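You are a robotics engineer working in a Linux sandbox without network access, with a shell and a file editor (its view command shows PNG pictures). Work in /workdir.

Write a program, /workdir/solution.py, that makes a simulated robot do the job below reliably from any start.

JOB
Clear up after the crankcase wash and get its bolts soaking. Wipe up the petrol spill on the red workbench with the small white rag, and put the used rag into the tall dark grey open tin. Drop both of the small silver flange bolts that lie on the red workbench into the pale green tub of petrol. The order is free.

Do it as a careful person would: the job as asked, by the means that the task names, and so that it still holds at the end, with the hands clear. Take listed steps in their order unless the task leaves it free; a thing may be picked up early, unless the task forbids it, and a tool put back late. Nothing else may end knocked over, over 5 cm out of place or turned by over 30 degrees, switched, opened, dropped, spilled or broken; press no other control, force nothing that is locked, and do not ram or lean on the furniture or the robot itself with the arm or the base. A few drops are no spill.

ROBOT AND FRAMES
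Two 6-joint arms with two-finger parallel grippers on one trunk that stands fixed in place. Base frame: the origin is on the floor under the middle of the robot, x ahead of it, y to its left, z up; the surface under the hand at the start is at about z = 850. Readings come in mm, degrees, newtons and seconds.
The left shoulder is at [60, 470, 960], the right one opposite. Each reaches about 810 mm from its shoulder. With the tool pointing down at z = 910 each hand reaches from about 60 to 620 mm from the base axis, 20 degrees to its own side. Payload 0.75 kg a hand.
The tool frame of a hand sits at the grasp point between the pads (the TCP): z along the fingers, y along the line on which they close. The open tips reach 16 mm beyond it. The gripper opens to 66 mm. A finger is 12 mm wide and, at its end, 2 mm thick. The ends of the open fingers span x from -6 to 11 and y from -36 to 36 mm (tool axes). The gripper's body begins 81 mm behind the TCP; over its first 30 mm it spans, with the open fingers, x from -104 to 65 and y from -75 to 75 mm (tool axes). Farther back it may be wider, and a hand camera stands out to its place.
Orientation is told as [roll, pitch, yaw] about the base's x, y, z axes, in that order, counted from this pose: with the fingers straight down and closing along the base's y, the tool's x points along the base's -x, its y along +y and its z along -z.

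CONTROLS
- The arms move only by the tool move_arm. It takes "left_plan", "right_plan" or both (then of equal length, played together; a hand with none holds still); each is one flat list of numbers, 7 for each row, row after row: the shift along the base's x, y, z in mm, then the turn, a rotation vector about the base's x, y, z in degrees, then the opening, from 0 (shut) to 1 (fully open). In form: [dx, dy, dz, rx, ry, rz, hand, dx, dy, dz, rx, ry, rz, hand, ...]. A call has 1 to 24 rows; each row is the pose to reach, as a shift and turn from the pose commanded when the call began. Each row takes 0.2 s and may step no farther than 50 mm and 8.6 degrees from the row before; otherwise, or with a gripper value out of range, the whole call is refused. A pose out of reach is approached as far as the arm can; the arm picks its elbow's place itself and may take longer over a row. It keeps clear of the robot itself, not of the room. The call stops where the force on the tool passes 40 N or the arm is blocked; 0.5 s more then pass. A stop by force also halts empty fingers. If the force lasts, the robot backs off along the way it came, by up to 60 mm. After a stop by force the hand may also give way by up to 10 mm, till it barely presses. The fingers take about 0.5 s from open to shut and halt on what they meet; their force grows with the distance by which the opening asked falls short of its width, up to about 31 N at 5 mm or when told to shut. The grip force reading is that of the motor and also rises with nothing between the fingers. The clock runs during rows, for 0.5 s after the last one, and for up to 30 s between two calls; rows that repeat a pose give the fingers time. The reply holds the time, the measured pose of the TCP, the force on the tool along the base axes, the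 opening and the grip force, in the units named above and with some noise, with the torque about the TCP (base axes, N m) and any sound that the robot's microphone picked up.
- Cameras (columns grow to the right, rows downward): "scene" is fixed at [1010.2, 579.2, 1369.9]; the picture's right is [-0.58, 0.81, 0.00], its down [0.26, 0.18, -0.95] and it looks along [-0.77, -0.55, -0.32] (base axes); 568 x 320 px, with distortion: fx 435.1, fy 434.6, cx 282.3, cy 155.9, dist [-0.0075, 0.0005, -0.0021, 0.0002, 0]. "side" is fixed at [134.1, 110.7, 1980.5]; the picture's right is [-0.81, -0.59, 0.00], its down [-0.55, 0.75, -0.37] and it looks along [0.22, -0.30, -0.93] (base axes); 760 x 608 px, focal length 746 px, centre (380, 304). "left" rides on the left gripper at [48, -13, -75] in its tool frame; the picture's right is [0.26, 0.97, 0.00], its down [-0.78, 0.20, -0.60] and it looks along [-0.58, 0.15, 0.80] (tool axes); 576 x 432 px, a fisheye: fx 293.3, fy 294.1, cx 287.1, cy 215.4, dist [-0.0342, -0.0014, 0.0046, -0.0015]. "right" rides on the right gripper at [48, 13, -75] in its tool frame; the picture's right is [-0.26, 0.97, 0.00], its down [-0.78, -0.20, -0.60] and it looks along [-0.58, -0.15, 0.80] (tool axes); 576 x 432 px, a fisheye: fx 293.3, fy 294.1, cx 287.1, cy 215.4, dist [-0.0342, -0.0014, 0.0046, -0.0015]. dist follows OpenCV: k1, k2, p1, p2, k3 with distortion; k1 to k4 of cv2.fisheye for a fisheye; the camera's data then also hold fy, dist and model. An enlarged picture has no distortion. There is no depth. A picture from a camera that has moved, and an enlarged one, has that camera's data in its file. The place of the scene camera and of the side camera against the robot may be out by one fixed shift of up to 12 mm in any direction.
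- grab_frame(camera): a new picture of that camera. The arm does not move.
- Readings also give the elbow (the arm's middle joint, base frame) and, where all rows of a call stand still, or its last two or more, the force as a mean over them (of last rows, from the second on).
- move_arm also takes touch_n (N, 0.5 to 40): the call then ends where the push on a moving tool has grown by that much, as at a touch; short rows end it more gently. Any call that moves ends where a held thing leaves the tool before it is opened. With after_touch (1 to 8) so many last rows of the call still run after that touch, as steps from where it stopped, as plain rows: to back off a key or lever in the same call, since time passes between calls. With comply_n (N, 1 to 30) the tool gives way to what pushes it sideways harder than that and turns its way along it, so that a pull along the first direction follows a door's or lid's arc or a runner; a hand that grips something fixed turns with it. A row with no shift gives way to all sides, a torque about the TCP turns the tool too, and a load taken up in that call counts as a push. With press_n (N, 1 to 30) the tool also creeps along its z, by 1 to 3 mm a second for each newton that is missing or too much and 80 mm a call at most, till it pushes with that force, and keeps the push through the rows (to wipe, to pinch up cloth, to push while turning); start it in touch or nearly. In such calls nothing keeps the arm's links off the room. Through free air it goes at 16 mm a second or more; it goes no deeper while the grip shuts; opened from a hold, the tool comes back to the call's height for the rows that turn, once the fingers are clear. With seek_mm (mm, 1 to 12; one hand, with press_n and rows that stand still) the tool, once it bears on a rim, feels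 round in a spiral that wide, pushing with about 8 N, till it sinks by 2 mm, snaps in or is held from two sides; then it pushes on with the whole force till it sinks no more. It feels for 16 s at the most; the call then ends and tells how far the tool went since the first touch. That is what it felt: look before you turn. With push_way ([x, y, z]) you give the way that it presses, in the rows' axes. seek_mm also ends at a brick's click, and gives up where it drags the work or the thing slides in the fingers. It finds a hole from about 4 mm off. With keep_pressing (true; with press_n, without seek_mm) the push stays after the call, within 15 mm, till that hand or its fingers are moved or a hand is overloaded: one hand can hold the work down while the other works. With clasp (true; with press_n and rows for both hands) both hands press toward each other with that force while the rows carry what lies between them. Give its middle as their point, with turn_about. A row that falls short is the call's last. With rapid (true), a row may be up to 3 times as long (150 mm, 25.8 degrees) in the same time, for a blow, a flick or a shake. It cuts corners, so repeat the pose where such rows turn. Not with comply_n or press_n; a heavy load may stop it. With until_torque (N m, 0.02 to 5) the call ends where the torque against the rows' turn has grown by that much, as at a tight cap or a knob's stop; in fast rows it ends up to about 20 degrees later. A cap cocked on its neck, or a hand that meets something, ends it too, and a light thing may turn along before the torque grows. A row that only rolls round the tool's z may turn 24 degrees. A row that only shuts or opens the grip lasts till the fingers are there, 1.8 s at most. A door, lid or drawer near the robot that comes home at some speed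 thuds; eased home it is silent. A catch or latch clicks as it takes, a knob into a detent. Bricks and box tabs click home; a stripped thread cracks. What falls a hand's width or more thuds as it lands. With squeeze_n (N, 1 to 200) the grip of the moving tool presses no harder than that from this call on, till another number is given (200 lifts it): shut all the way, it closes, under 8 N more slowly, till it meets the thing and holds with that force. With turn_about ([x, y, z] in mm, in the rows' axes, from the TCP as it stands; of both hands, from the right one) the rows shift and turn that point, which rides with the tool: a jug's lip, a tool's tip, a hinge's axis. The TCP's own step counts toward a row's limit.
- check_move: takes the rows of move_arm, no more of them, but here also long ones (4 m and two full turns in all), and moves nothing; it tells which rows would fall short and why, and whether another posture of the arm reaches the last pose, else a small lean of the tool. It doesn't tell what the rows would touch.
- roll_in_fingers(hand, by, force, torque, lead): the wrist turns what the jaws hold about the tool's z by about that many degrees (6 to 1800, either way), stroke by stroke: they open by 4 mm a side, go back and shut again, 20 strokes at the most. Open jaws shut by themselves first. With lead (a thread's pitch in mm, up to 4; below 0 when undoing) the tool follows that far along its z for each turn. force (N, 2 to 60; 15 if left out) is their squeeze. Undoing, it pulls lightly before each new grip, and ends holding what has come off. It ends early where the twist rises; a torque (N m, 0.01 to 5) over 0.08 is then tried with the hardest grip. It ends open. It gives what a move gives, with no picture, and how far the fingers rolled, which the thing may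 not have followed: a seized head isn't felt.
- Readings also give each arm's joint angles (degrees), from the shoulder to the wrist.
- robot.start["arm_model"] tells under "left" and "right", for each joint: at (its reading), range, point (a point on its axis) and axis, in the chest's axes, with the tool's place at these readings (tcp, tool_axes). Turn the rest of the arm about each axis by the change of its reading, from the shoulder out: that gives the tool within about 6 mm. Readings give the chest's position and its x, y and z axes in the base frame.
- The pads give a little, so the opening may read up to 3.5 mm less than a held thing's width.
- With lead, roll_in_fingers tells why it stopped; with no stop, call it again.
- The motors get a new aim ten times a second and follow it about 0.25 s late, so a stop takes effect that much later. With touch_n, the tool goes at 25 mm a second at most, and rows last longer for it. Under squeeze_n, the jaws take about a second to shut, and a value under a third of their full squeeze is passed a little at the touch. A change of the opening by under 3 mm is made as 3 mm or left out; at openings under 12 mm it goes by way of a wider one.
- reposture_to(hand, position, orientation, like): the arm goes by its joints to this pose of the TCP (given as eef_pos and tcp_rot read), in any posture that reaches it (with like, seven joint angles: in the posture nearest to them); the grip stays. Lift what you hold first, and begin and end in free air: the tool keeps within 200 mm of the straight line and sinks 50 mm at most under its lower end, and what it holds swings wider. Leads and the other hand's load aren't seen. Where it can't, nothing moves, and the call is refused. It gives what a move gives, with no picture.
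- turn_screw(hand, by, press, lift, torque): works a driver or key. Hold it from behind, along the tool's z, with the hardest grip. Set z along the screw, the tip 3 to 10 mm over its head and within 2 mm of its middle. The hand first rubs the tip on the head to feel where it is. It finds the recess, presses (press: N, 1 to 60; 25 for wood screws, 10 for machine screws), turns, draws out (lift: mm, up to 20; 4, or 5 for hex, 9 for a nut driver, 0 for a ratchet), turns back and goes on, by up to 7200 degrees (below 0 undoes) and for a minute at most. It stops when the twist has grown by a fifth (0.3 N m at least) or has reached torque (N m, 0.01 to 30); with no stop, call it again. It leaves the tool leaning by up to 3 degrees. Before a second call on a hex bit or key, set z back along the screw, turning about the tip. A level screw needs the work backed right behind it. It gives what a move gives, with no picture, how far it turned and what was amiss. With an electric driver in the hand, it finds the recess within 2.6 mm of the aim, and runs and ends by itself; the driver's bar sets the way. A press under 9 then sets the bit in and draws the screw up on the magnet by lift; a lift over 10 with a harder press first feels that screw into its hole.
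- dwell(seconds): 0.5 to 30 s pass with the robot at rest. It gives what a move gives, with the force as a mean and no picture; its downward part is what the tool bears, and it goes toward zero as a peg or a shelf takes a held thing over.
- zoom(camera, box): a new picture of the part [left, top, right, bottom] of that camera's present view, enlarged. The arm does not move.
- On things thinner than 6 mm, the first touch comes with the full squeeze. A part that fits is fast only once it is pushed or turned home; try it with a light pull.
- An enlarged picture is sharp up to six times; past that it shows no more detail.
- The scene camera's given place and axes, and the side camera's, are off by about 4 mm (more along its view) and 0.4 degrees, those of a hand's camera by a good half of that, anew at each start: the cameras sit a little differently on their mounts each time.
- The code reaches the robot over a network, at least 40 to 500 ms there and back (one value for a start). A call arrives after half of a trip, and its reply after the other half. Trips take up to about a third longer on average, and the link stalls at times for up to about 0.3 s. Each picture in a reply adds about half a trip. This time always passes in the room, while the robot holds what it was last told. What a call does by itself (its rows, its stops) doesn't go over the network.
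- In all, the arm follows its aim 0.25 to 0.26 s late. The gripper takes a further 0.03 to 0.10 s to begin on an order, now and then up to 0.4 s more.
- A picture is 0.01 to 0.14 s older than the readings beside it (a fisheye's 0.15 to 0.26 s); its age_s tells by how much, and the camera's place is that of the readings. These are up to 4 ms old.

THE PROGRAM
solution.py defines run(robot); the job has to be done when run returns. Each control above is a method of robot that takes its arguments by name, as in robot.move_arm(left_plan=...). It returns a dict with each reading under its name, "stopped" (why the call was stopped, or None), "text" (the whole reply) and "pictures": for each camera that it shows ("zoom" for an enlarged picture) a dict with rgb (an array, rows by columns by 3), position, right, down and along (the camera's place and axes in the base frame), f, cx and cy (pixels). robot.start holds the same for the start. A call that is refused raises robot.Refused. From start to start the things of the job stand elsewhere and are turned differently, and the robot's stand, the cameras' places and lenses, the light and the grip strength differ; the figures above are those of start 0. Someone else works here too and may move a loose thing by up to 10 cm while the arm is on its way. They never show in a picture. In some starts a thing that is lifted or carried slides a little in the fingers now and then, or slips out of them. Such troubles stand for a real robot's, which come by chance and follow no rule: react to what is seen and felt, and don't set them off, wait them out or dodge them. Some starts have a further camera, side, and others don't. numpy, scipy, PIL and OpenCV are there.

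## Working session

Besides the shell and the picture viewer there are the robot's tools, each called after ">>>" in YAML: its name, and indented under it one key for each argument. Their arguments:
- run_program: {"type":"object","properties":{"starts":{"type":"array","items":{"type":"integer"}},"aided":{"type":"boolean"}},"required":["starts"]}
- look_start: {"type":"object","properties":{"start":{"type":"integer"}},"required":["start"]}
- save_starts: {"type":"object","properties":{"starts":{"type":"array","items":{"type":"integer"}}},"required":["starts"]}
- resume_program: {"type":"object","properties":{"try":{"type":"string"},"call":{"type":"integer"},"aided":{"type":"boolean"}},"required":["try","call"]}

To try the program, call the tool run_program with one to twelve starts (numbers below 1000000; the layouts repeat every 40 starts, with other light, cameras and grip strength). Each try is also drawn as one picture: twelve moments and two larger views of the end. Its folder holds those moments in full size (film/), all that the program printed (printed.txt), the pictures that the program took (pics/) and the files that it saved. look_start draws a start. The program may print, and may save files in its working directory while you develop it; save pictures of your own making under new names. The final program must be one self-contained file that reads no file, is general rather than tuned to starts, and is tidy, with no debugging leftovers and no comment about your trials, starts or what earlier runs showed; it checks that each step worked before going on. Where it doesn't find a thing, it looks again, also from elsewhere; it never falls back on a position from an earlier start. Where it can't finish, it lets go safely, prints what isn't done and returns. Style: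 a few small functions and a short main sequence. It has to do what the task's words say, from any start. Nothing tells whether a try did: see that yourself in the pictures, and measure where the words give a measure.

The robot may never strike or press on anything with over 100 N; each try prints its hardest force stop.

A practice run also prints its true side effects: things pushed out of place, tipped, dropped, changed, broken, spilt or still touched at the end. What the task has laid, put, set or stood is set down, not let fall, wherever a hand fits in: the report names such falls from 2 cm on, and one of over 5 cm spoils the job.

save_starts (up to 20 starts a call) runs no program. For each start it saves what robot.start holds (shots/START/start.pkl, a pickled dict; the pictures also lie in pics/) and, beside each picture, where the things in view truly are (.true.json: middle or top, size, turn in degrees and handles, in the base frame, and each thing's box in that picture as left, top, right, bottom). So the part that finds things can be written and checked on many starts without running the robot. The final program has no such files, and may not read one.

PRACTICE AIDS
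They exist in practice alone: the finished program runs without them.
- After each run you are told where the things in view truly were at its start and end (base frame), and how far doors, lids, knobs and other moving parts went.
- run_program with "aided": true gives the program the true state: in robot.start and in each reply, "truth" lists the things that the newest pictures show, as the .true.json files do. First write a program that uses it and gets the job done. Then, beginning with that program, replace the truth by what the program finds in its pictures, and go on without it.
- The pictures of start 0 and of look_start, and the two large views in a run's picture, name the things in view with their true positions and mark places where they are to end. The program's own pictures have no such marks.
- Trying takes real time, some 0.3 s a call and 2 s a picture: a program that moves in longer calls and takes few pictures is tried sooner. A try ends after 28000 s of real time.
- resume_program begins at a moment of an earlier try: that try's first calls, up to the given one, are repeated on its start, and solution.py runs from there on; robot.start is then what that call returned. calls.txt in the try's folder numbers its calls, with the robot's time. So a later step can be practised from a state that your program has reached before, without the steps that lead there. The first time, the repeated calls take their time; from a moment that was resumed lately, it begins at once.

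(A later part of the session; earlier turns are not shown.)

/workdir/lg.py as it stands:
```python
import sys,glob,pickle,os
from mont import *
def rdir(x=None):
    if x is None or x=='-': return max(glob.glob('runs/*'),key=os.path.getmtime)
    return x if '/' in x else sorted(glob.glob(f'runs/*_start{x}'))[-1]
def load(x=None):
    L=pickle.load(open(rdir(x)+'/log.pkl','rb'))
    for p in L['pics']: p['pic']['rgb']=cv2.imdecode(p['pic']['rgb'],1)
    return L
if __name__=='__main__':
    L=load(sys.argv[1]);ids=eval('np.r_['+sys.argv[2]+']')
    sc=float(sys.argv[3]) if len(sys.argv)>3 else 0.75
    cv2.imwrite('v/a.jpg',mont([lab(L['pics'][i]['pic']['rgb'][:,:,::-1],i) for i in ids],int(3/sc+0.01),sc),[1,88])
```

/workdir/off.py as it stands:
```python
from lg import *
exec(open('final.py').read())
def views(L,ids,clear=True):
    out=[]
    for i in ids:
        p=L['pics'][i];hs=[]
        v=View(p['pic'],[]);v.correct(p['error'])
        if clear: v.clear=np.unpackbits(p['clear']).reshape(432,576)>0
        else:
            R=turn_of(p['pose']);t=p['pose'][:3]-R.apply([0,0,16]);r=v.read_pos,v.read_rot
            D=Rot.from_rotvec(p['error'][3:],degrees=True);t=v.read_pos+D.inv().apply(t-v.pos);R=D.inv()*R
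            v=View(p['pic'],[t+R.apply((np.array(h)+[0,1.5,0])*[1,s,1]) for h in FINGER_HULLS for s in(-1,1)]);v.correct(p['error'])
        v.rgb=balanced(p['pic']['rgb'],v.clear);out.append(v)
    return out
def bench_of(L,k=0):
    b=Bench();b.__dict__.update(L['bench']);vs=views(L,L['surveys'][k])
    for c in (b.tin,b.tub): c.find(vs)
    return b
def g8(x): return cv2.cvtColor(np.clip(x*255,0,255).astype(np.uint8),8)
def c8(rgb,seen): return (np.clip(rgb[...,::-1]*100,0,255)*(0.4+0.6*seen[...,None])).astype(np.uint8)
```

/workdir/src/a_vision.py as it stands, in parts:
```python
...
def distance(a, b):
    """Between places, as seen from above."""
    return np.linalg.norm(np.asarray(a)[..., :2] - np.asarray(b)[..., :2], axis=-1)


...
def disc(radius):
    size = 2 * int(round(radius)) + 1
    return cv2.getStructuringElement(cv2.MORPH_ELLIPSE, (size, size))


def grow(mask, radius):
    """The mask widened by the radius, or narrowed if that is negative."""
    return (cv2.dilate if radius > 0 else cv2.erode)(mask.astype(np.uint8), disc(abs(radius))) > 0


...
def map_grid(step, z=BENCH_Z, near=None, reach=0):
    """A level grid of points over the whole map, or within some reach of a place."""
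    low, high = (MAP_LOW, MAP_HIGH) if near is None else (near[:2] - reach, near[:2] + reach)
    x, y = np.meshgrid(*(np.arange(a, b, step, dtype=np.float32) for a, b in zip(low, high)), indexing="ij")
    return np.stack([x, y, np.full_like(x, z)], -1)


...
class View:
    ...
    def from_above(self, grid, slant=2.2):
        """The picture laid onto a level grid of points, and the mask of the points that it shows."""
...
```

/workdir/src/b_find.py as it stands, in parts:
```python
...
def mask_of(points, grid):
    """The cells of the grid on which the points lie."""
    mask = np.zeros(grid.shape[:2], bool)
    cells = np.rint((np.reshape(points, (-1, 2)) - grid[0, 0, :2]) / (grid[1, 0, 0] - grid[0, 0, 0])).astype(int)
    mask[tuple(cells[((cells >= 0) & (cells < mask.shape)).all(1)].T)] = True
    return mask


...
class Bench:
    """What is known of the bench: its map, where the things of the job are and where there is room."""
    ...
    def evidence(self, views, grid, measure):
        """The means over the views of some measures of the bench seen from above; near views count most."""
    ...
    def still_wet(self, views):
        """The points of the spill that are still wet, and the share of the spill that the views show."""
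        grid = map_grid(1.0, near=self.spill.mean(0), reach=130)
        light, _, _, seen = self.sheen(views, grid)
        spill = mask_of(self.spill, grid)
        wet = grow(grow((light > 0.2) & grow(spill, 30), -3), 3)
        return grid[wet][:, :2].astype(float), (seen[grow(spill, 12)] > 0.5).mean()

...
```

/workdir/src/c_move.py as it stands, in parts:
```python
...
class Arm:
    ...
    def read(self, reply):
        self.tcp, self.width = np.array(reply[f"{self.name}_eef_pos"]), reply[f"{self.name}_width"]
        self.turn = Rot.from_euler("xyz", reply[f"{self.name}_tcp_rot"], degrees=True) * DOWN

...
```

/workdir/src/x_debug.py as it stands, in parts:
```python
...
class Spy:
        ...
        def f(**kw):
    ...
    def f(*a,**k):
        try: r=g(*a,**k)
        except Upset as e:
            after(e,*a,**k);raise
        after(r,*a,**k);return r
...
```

View /workdir/v/b.jpg

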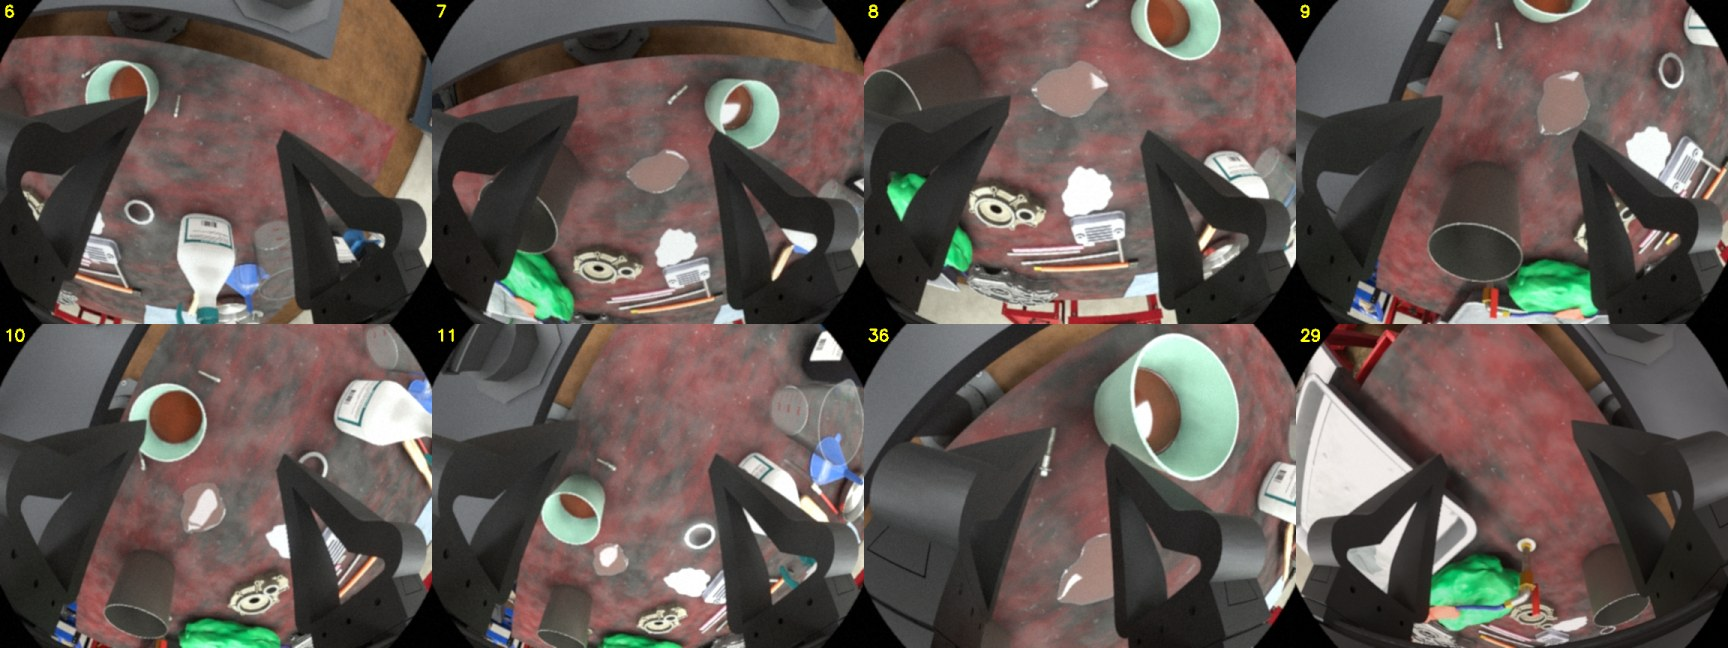

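View /workdir/v/c.jpg

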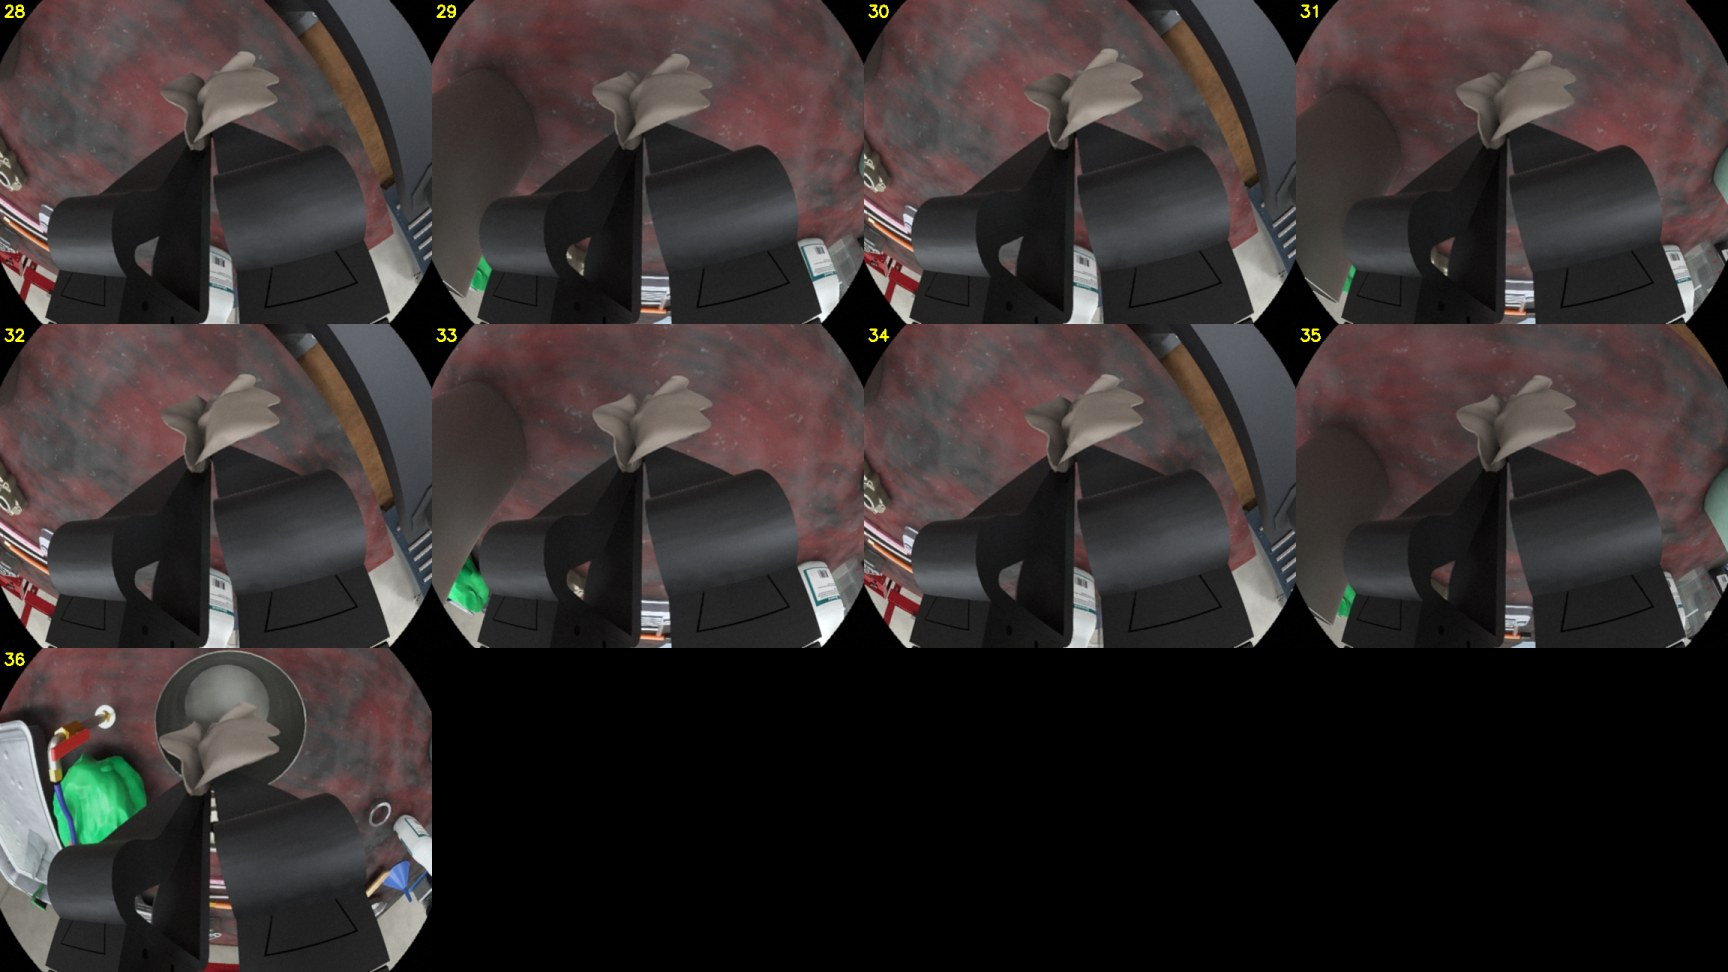

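View /workdir/v/a.jpg

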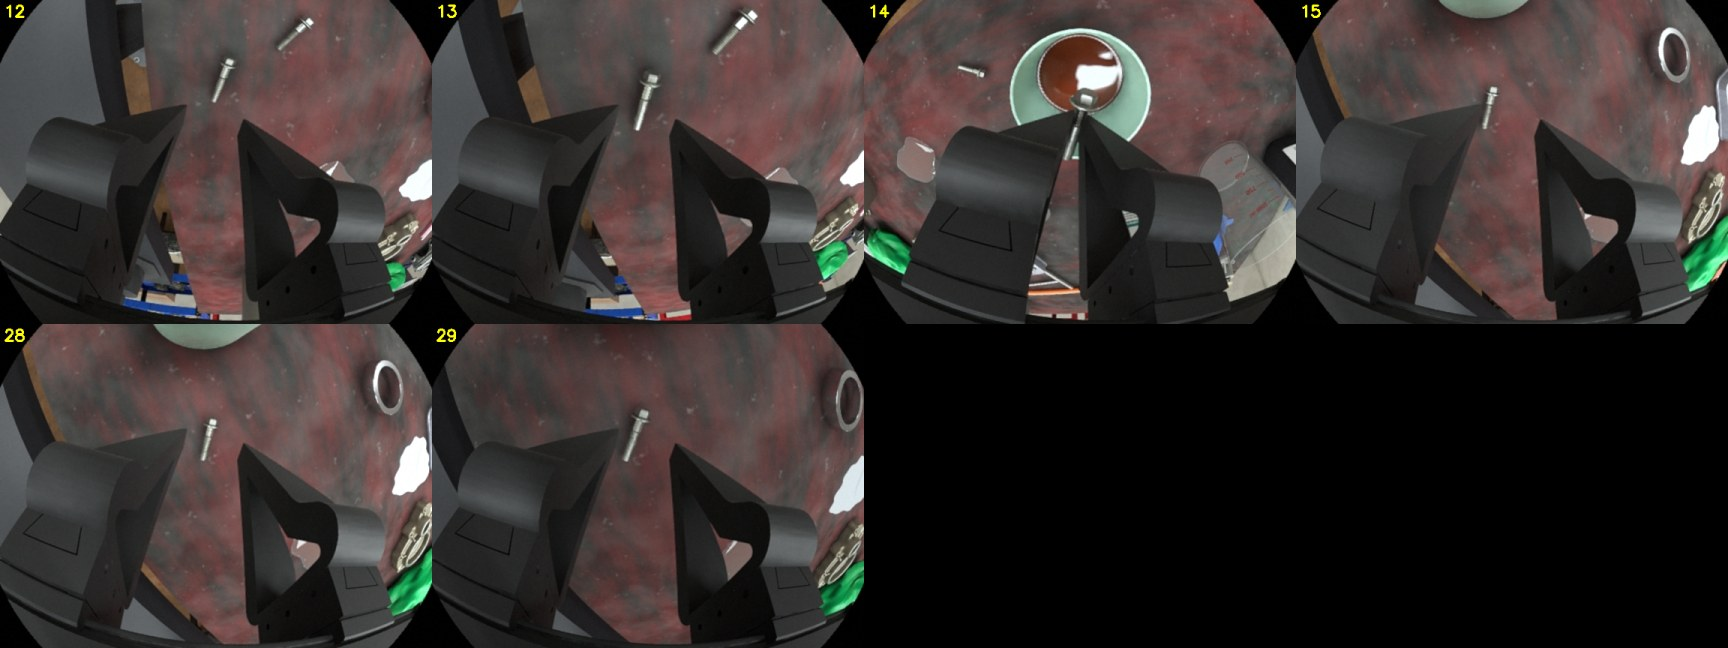

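```bash
cd /workdir && cat > t11.py <<'E'
from off import *
L=load('2');b=bench_of(L);ims=[]
grid=map_grid(0.6,near=b.spill.mean(0),reach=110)
for ids in (L['surveys'][0],[20],[22],[24],[34],L['surveys'][-1]):
    vs=views(L,ids)
    e=b.evidence(vs,grid,lambda rgb,seen:np.moveaxis(rgb,-1,0));im=c8(np.moveaxis(e,0,-1)*1.3,np.ones(e.shape[1:]))
    wet,sh=b.still_wet(vs);m=grow(mask_of(wet,grid),1)
    im2=im.copy();im2[m&~grow(m,-1)]=(0,255,0);ims.append(im2)
cv2.imwrite('v/a.jpg',np.vstack([np.hstack(ims[:3]),np.hstack(ims[3:])]),[1,92])
E
python3 t11.py; grep -n -B1 "wet" runs/011_start2/log.txt | grep look | cut -c1-100
```

```text
147-   look 22 True [-6.4, 7.7, -2.9, 0.3, -4.0, -1.7] true [324.1, -60.0, 977.3, 0.6, -1.3, 59.3]
160-   look 24 True [-6.0, 8.8, -2.0, 0.1, -3.8, -1.8] true [326.6, -62.1, 978.2, 0.7, -1.6, 59.4]
174-   look 26 True [-6.5, 7.8, -4.1, 0.2, -4.2, -1.7] true [326.2, -62.2, 975.8, -0.2, -1.2, 59.6]
188-   look 28 True [-6.5, 8.0, -2.6, 0.3, -4.0, -1.7] true [327.4, -62.3, 977.2, 0.2, -1.1, 59.5]
202-   look 30 True [-6.4, 8.2, -4.3, 0.2, -4.1, -1.7] true [327.2, -61.6, 975.1, -0.0, -1.4, 59.1]
216-   look 32 True [-6.6, 6.3, -3.9, 0.5, -4.2, -1.6] true [327.4, -62.8, 976.6, -0.2, -1.6, 59.2]
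230-   look 34 True [-6.4, 7.5, -4.0, 0.3, -4.1, -1.7] true [325.9, -61.6, 977.9, -0.4, -1.6, 59.5]
```

View /workdir/v/a.jpg

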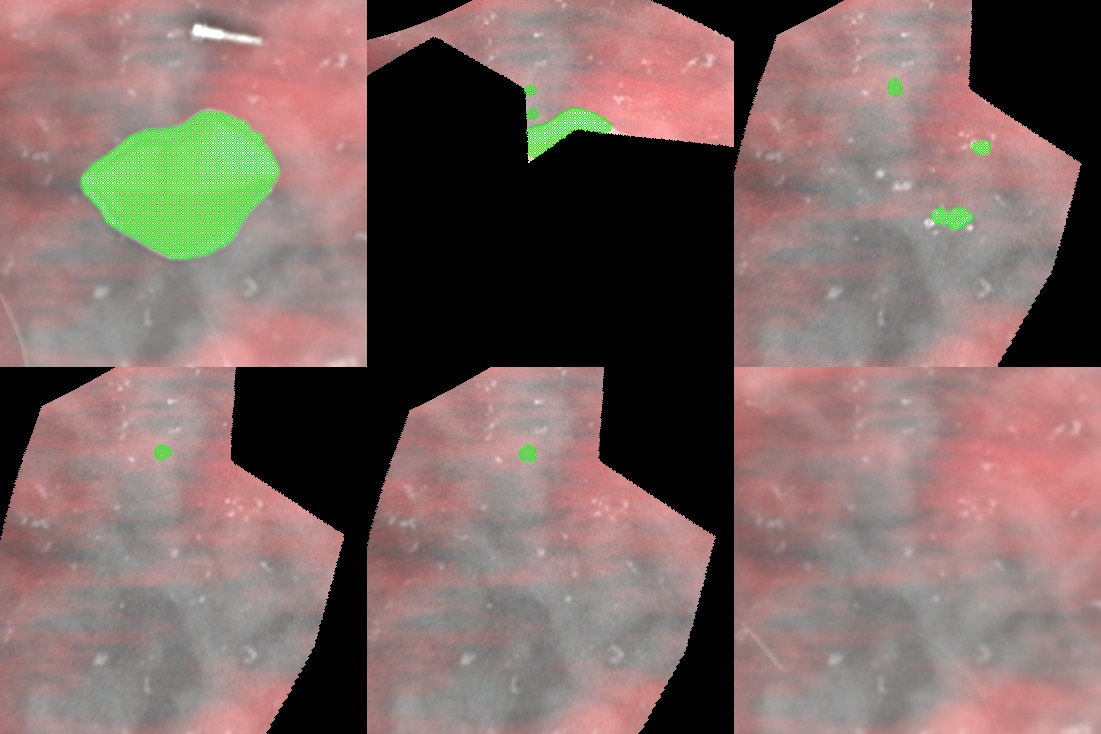

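```bash
cd /workdir && nproc && cat t10.py | head -40; ls runs | tr '\n' ' '; cat sub.py
```

```text
2
from off import *
import re,glob
def like(self,views,grid,lo,sc,reg,band,mode):
    step = grid[1, 0, 0] - grid[0, 0, 0]
    off_rim = np.hypot(*np.meshgrid(*[np.arange(-50, 51) * step] * 2)) - self.radius
    ring, inside = (np.float32(k / k.sum()) for k in (np.exp(-(off_rim / 2) ** 2), abs(off_rim + band) < 4))
    sums = np.zeros((4,) + grid.shape[:2], np.float32)
    for rgb,seen in views:
        ridge = cv2.morphologyEx(np.log(rgb[..., 1] + 0.2), cv2.MORPH_TOPHAT, disc(3))
        ridge = cv2.dilate(np.clip((ridge-lo) / sc,0, 1), disc(1)) * grow(seen, -3)
        plain = (self.colour(*np.moveaxis(rgb, -1, 0)) & seen) * (1 - ridge)
        layers = (ridge, ring), (seen, ring), (plain, inside), (seen, inside)
        sums += [cv2.filter2D(np.float32(layer), -1, kernel) for layer, kernel in layers]
    return (sums[0] / (sums[1] + reg))**mode * sums[2] / (sums[3] + reg)
cases=[]
for d in sorted(glob.glob('runs/009*')+glob.glob('runs/010*')):
    L=load(d);b=bench_of(L);txt=open(d+'/log.txt').read()
    for c in (b.tin,b.tub):
        g=map_grid(1.5,c.top);cases.append(('S'+c.name,c,g,[v.from_above(g,3.) for v in views(L,L['surveys'][0])]))
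        ids=[int(m) for m in re.findall(r'look (\d+) [^\n]*\n   like '+c.name+r' [^\n]*\n   find [^\n]*\n(?!   like tub)',txt)]
        g=map_grid(1.5,c.top,c.centre,180)
        for i in ids[:2]: cases.append(('C'+c.name,c,g,[v.from_above(g,3.) for v in views(L,[i],c.name=='tub')]))
for P in [(0,.12,.12,11,1),(0.04,.1,.12,11,1),(0.06,.1,.12,11,1),(0.04,.1,.05,11,1),(0.06,.1,.08,10,1),(0.08,.1,.08,10,1),(0.06,.15,.08,10,1)]:
    R={}
    for n,c,g,vs in cases:
        s=like(c,vs,g,*P);d=distance(g,c.centre);near=np.where(d<20,s,0);k=np.unravel_index(near.argmax(),s.shape)
        R.setdefault(n,[]).append((s[k],s[(d>20)&((d<125)|(n[0]=='S'))].max(),d[k]))
    print(P,' | '.join(f'{n} true {np.min(np.array(r)[:,0]):.2f} false {np.max(np.array(r)[:,1]):.2f} off {np.max(np.array(r)[:,2]):.0f}' for n,r in R.items()))
print(np.round(R['Ctin'],2).tolist())
002_start0 003_start0 004_start0 004_start12 004_start16 004_start6 005_start0 006_start0 007_start0 008_start41 008_start43 008_start45 008_start47 008_start48 008_start51 008_start54 008_start59 009_start0 010_start11 010_start14 010_start3 010_start7 011_start1 011_start10 011_start13 011_start15 011_start17 011_start18 011_start19 011_start2 011_start4 011_start5 011_start8 011_start9 def sub(f,pairs):
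    s=open(f).read()
    for a,b in pairs:
        assert s.count(a)==1,(f,a,s.count(a))
        s=s.replace(a,b)
    open(f,'w').write(s)
```

```bash
cd /workdir && cat > t12.py <<'E'
from off import *
import re,glob,sys
def like(self,views,grid,edge,band):
    step = grid[1, 0, 0] - grid[0, 0, 0]
    off_rim = np.hypot(*np.meshgrid(*[np.arange(-50, 51) * step] * 2)) - self.radius
    ring, inside = (np.float32(k / k.sum()) for k in (np.exp(-(off_rim / 2) ** 2), abs(off_rim + band) < 4))
    sums = np.zeros((4,) + grid.shape[:2], np.float32)
    for rgb,seen in views:
        ridge = cv2.morphologyEx(np.log(rgb[..., 1] + 0.2), cv2.MORPH_TOPHAT, disc(3))
        ridge = np.clip((ridge-.05) / .1,0, 1)
        col=self.colour(*np.moveaxis(rgb, -1, 0))
        if edge:
            body=grow(grow(col,2),-2);body=grow(grow(body,-2),2)
            ridge=np.maximum(ridge,edge*np.float32(body&~grow(body,-1)))
        ridge = cv2.dilate(ridge, disc(1)) * grow(seen, -3)
        plain = (col & seen) * (1 - ridge)
        layers = (ridge, ring), (seen, ring), (plain, inside), (seen, inside)
        sums += [cv2.filter2D(np.float32(layer), -1, kernel) for layer, kernel in layers]
    return (sums[0] / (sums[1] + .08)), sums[2] / (sums[3] + .08)
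cases=[]
for d in sorted(glob.glob('runs/01[01]*')):
    L=load(d);b=Bench();txt=open(d+'/log.txt').read()
    for c in (b.tin,b.tub):
        c.centre=np.array([float(x) for x in re.search(r'find '+c.name+r' True \[([^\]]*)\]',txt)[1].split()])
        g=map_grid(1.5,c.top,c.centre,250)
        for s in L['surveys'][:3 if '17' in d else 1]: cases.append(('S'+c.name,d,c,g,[(np.float32(a),s_) for a,s_ in (v.from_above(g,3.) for v in views(L,s)) if s_.any()]))
        ids=[int(m) for m in re.findall(r'look (\d+) [^\n]*\n   like '+c.name+r' [^\n]*\n   find [^\n]*\n(?!   like tub)',txt)]
        g=map_grid(1.5,c.top,c.centre,180)
        for i in ids[:2]: cases.append(('C'+c.name,d,c,g,[v.from_above(g,3.) for v in views(L,[i])]))
for P in [(0,10),(1,10),(1,8),(.6,8)]:
    R={}
    for n,dd,c,g,vs in cases:
        a,b=like(c,vs,g,*P);s=a*b;d=distance(g,c.centre);near=np.where(d<20,s,0);k=np.unravel_index(near.argmax(),s.shape)
        R.setdefault(n,[]).append((s[k],s[(d>20)&((d<125)|(n[0]=='S'))].max(),d[k],a[k],b[k]))
    print(P)
    for n,r in R.items():
        r=np.array(r);print('  ',n,'true',np.round(np.sort(r[:,0])[:5],2),'false',np.round(np.sort(r[:,1])[-3:],2),'off',np.round(np.sort(r[:,2])[-3:]),'ring min',r[:,3].min().round(2),'in min',r[:,4].min().round(2))
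E
time python3 t12.py
```

```text
(0, 10)
   Stin true [0.55 0.62 0.69 0.69 0.7 ] false [0.18 0.19 0.22] off [1. 1. 1.] ring min 0.72 in min 0.69
   Ctin true [0.22 0.3  0.33 0.34 0.39] false [0.2  0.21 0.23] off [2. 2. 4.] ring min 0.5 in min 0.44
   Stub true [0.21 0.23 0.32 0.42 0.43] false [0.08 0.08 0.09] off [1. 1. 1.] ring min 0.35 in min 0.61
   Ctub true [0.34 0.39 0.39 0.4  0.4 ] false [0.16 0.17 0.17] off [2. 2. 2.] ring min 0.61 in min 0.45
(1, 10)
   Stin true [0.56 0.67 0.71 0.72 0.72] false [0.22 0.22 0.23] off [1. 1. 2.] ring min 0.81 in min 0.67
   Ctin true [0.21 0.29 0.34 0.35 0.38] false [0.22 0.25 0.26] off [3. 4. 4.] ring min 0.54 in min 0.39
   Stub true [0.33 0.34 0.41 0.49 0.53] false [0.12 0.13 0.13] off [1. 1. 1.] ring min 0.55 in min 0.59
   Ctub true [0.31 0.36 0.36 0.36 0.36] false [0.18 0.18 0.19] off [2. 2. 2.] ring min 0.71 in min 0.4
(1, 8)
   Stin true [0.54 0.65 0.66 0.66 0.67] false [0.2  0.21 0.22] off [1. 1. 2.] ring min 0.81 in min 0.66
   Ctin true [0.21 0.29 0.34 0.35 0.37] false [0.22 0.24 0.24] off [3. 3. 4.] ring min 0.55 in min 0.39
   Stub true [0.32 0.33 0.41 0.5  0.51] false [0.12 0.12 0.12] off [1. 1. 1.] ring min 0.55 in min 0.58
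   Ctub true [0.32 0.35 0.36 0.36 0.37] false [0.16 0.16 0.17] off [2. 2. 3.] ring min 0.71 in min 0.41
(0.6, 8)
   Stin true [0.54 0.62 0.67 0.68 0.68] false [0.19 0.2  0.2 ] off [1. 1. 2.] ring min 0.77 in min 0.67
   Ctin true [0.22 0.3  0.34 0.34 0.38] false [0.2  0.21 0.22] off [2. 3. 4.] ring min 0.52 in min 0.42
   Stub true [0.27 0.28 0.37 0.48 0.49] false [0.1  0.1  0.11] off [1. 1. 1.] ring min 0.45 in min 0.59
   Ctub true [0.32 0.36 0.37 0.37 0.38] false [0.15 0.16 0.16] off [2. 2. 3.] ring min 0.67 in min 0.42
real	0m50.250s
user	0m48.074s
sys	0m1.192s
```

```bash
cd /workdir && grep -h "TRUTH moved" runs/0{09,10,11}*/log.txt | sed 's/\[.*//' | sort | uniq -c; grep -H "TRUTH moved .*bolt" runs/0{09,10,11}*/log.txt | awk -F'[][]' '{split($2,a,","); if (a[3]+0<865) print}' | cut -c1-140; grep -h SOUND runs/0{09,10,11}*/log.txt | cut -c1-150 | sort | uniq -c | sort -rn | head; for d in runs/011*; do echo $d $(grep -E " w [0-9]\.[0-9]+ " $d/log.txt | sed 's/.* w \([0-9.]*\) .*/\1/' | uniq | tr '\n' ' ' | cut -c1-200) $(tail -1 $d/log.txt); done
```

```text
     22       TRUTH moved medium flange bolt 
     18       TRUTH moved short flange bolt 
    173       TRUTH moved white rag 
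runs/009_start0/log.txt:      TRUTH moved medium flange bolt [315, -248, 856] [312, -249, 911]
runs/009_start0/log.txt:      TRUTH moved short flange bolt [415, -60, 857] [415, -63, 902]
runs/011_start9/log.txt:      TRUTH moved medium flange bolt [396, 133, 860] [391, 124, 860]
runs/011_start1 4.6 4.2 2.3 real 1056 cpu 40
runs/011_start10 4.0 4.6 4.0 2.4 2.3 real 1133 cpu 52
runs/011_start13 4.1 2.4 2.0 1.7 real 1021 cpu 40
runs/011_start15 4.2 4.0 2.0 real 1002 cpu 41
runs/011_start17 2.6 2.4 2.6 real 2064 cpu 224
runs/011_start18 4.2 2.7 2.4 2.7 2.4 2.7 real 838 cpu 40
runs/011_start19 4.0 4.1 2.3 2.2 1.7 1.6 1.7 1.6 real 1077 cpu 40
runs/011_start2 4.3 3.9 2.0 real 1848 cpu 45
runs/011_start4 4.0 3.1 2.9 3.0 2.9 1.9 real 960 cpu 39
runs/011_start5 4.8 4.2 3.0 2.9 real 839 cpu 40
runs/011_start8 4.0 3.0 2.6 3.0 2.6 3.0 2.6 3.0 real 929 cpu 39
runs/011_start9 4.1 3.9 2.3 2.1 real 942 cpu 51
```

```bash
cd /workdir && python3 - <<'E'
import glob,re,numpy as np
for d in sorted(glob.glob('runs/011*')):
    F=[]
    for l in open(d+'/log.txt'):
        m=re.search(r' ([lr]) \d+ at (\[.*?\]) err (\[.*?\]) F (\[.*?\]) w \S+ \S+ (P?)',l)
        if m: F.append((np.linalg.norm(eval(m[4])),m[1],m[2],m[4],m[5]))
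    F.sort(reverse=True);print(d[9:],[(round(f[0]),)+f[1:] for f in F[:2]])
E
```

```text
start1 [(34, 'l', '[425, 53, 1030, -9, 8, -60]', '[-22, 22, -14]', ''), (32, 'l', '[218, 43, 1139, 3, 8, -148]', '[-9, 23, -20]', '')]
start10 [(35, 'r', '[642, -118, 952, -31, -18, 30]', '[-30, -17, -7]', ''), (33, 'r', '[336, -117, 1076, 4, 8, 62]', '[-17, -24, -16]', '')]
start13 [(34, 'l', '[225, 68, 1140, -6, -1, -115]', '[-8, 26, -20]', ''), (33, 'l', '[349, 140, 1092, 2, -8, -75]', '[-17, 22, -17]', '')]
start15 [(34, 'l', '[357, 155, 1152, -1, 1, -60]', '[-18, 19, -21]', ''), (33, 'l', '[250, -75, 1136, 3, 36, -103]', '[-11, 25, -18]', '')]
start17 [(33, 'l', '[352, 140, 1094, 3, -8, -75]', '[-18, 22, -17]', ''), (33, 'l', '[397, -40, 991, -1, 25, -91]', '[-19, 25, -9]', '')]
start18 [(34, 'l', '[439, -33, 1170, -24, 41, -60]', '[-18, 22, -18]', ''), (30, 'r', '[349, -140, 1093, 2, 7, 75]', '[-16, -20, -16]', '')]
start19 [(34, 'l', '[309, 126, 1151, 1, 0, -60]', '[-15, 22, -21]', ''), (32, 'l', '[194, 63, 1138, 1, 0, -148]', '[-8, 24, -19]', '')]
start2 [(36, 'r', '[653, -124, 953, -31, -17, 30]', '[-31, -17, -7]', ''), (34, 'l', '[302, -47, 1138, 0, 33, 80]', '[-15, 25, -18]', '')]
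start4 [(36, 'l', '[487, 105, 921, 0, 0, -30]', '[-27, 23, -8]', ''), (35, 'l', '[488, 110, 944, -1, 1, -30]', '[-26, 22, -9]', '')]
start5 [(30, 'l', '[485, 112, 945, -2, 0, -30]', '[-22, 19, -7]', ''), (30, 'l', '[340, -31, 1163, -18, 31, -60]', '[-12, 21, -17]', '')]
start8 [(34, 'l', '[420, -97, 1099, -24, 42, -60]', '[-18, 26, -13]', ''), (33, 'l', '[424, -93, 1093, -24, 41, -60]', '[-17, 26, -12]', '')]
start9 [(29, 'r', '[301, -99, 1137, -1, -1, 60]', '[-12, -20, -18]', ''), (29, 'l', '[303, -15, 1031, -4, 6, -109]', '[-12, 24, -11]', '')]
```

```bash
cd /workdir && python3 - <<'E'
import glob,re,numpy as np
for d in sorted(glob.glob('runs/01[01]*')):
    F=[]
    for l in open(d+'/log.txt'):
        m=re.search(r' ([lr]) \d+ at (\[.*?\]) err (\[.*?\]) F (\[.*?\]) w \S+ \S+ (P?)',l)
        if m:
            p=np.array(eval(m[2]));
            if np.linalg.norm(np.abs(p[:3])-[350,140,1094])<12 and abs(abs(p[5])-75)<5 and len(F)<2: F.append((m[1],m[4],round(np.linalg.norm(eval(m[4])))))
    print(d[5:],F)
E
sed -n 1,12p runs/011_start2/calls.txt | cut -c1-200
```

```text
010_start11 [('r', '[-16, -19, -15]', 29), ('l', '[-14, 17, -12]', 25)]
010_start14 [('r', '[-14, -18, -14]', 27), ('r', '[-15, -19, -15]', 28)]
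010_start3 [('r', '[-15, -18, -13]', 27), ('l', '[-15, 17, -14]', 27)]
010_start7 [('r', '[-6, -7, -5]', 10), ('r', '[-14, -19, -13]', 27)]
011_start1 [('r', '[-15, -18, -14]', 27), ('l', '[-16, 19, -15]', 29)]
011_start10 [('r', '[-17, -21, -16]', 31), ('l', '[-15, 19, -13]', 27)]
011_start13 [('r', '[-16, -19, -16]', 30), ('l', '[-9, 12, -10]', 18)]
011_start15 [('r', '[-15, -18, -13]', 27), ('l', '[-17, 22, -17]', 33)]
011_start17 [('r', '[-17, -20, -16]', 31), ('l', '[-17, 20, -17]', 31)]
011_start18 [('r', '[-6, -9, -4]', 12), ('r', '[-16, -20, -16]', 30)]
011_start19 [('r', '[-10, -13, -10]', 19), ('r', '[-16, -21, -16]', 31)]
011_start2 [('r', '[-17, -21, -17]', 32), ('l', '[-15, 18, -13]', 27)]
011_start4 [('r', '[-15, -19, -16]', 29), ('r', '[-16, -19, -15]', 29)]
011_start5 [('r', '[-16, -19, -16]', 30), ('l', '[-14, 18, -13]', 26)]
011_start8 [('r', '[-15, -18, -15]', 28), ('l', '[-16, 20, -15]', 30)]
011_start9 [('r', '[-15, -19, -15]', 28), ('l', '[-13, 17, -12]', 25)]
1 2.5 s move_arm
2 3.8 s move_arm
3 5.3 s move_arm
4 6.8 s move_arm
5 7.1 s grab_frame
6 10.0 s move_arm
7 11.3 s move_arm
8 11.7 s grab_frame
9 13.8 s move_arm
10 15.0 s move_arm
11 15.4 s grab_frame
12 18.7 s move_arm
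```

```bash
cd /workdir && cat >> t12.py <<'E'
E
python3 - <<'E'
import re
s=open('/workdir/t12.py').read()
s=s[:s.index('for P in')].replace("for s in L['surveys'][:3 if '17' in d else 1]:","for s in []:").replace("glob.glob('runs/01[01]*')","glob.glob('runs/011*')")
s+='''
ims=[]
for n,dd,c,g,vs in cases:
    if n!='Ctin': continue
    a,b=like(c,vs,g,0,10);s=a*b;d=distance(g,c.centre);near=np.where(d<20,s,0);k=np.unravel_index(near.argmax(),s.shape)
    f=np.where((d>20)&(d<125),s,0);j=np.unravel_index(f.argmax(),s.shape)
    print(dd,'true %.2f (%.2f %.2f) false %.2f (%.2f %.2f) at %.0f'%(s[k],a[k],b[k],s[j],a[j],b[j],d[j]))
    im=c8(*vs[0]);cv2.circle(im,j[::-1],41,(0,0,255),1);ims.append(cv2.resize(im,(330,330)))
ims=ims[:12];cv2.imwrite('v/a.jpg',np.vstack([np.hstack(ims[i:i+4]) for i in (0,4,8)]),[1,88])
'''
open('/workdir/t13.py','w').write(s)
E
python3 t13.py
```

```text
runs/011_start1 true 0.45 (0.67 0.66) false 0.17 (0.29 0.58) at 113
runs/011_start10 true 0.47 (0.76 0.62) false 0.14 (0.31 0.47) at 83
runs/011_start13 true 0.49 (0.79 0.63) false 0.14 (0.29 0.47) at 20
runs/011_start15 true 0.44 (0.75 0.58) false 0.11 (0.20 0.53) at 124
runs/011_start17 true 0.39 (0.61 0.63) false 0.15 (0.23 0.65) at 21
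runs/011_start18 true 0.48 (0.67 0.71) false 0.18 (0.29 0.62) at 45
runs/011_start19 true 0.56 (0.79 0.71) false 0.15 (0.23 0.65) at 82
runs/011_start2 true 0.39 (0.61 0.64) false 0.14 (0.31 0.45) at 97
runs/011_start4 true 0.43 (0.60 0.72) false 0.18 (0.38 0.48) at 62
runs/011_start5 true 0.39 (0.56 0.69) false 0.15 (0.31 0.49) at 78
runs/011_start8 true 0.22 (0.50 0.44) false 0.21 (0.42 0.50) at 46
runs/011_start9 true 0.41 (0.78 0.53) false 0.14 (0.35 0.42) at 21
```

View /workdir/v/a.jpg

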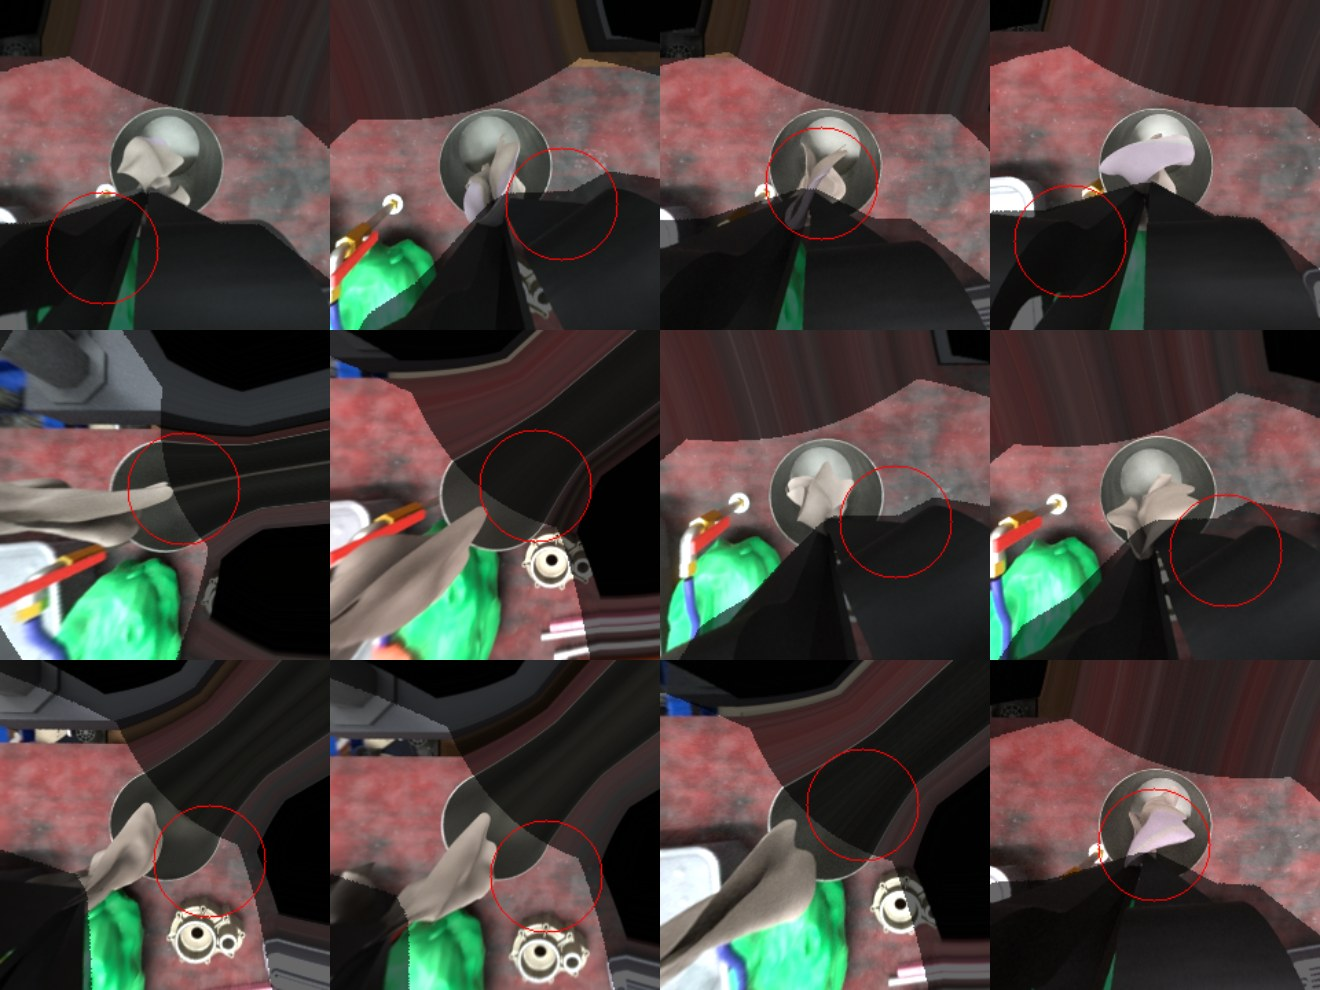

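```bash
cd /workdir && python3 - <<'E'
s=open('t12.py').read()
s=s.replace("for c in (b.tin,b.tub):","for c in (b.tub,):").replace("map_grid(1.5,c.top,c.centre,250)","map_grid(1.5,c.top)")
s=s.replace("body=grow(grow(col,2),-2);body=grow(grow(body,-2),2)","body=grow(grow(col&(rgb[...,1]>1.1),-2),2)")
s=s.replace("        plain = (col & seen)","        r_,g_,b_=np.moveaxis(rgb,-1,0)\n        if amber: col=col|((r_>1.5*g_)&(b_<0.72*g_))\n        plain = (col & seen)").replace("edge,band)","edge,band,amber)")
s=s.replace("[(0,10),(1,10),(1,8),(.6,8)]","[(0,10,1),(1,10,0),(1,10,1)]")
open('t14.py','w').write(s)
E
time python3 t14.py
```

```text
(0, 10, 1)
   Stub true [0.25 0.26 0.4  0.45 0.47] false [0.09 0.1  0.12] off [0. 0. 0.] ring min 0.35 in min 0.73
   Ctub true [0.43 0.49 0.5  0.5  0.52] false [0.18 0.18 0.18] off [2. 2. 3.] ring min 0.61 in min 0.64
(1, 10, 0)
   Stub true [0.31 0.33 0.4  0.49 0.54] false [0.11 0.12 0.12] off [2. 2. 2.] ring min 0.52 in min 0.59
   Ctub true [0.31 0.36 0.36 0.36 0.36] false [0.18 0.18 0.19] off [2. 2. 2.] ring min 0.71 in min 0.4
(1, 10, 1)
   Stub true [0.38 0.4  0.5  0.59 0.6 ] false [0.13 0.13 0.13] off [2. 2. 2.] ring min 0.53 in min 0.71
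   Ctub true [0.45 0.48 0.49 0.49 0.49] false [0.2 0.2 0.2] off [2. 2. 3.] ring min 0.71 in min 0.6
real	0m43.909s
user	0m42.718s
sys	0m1.845s
```

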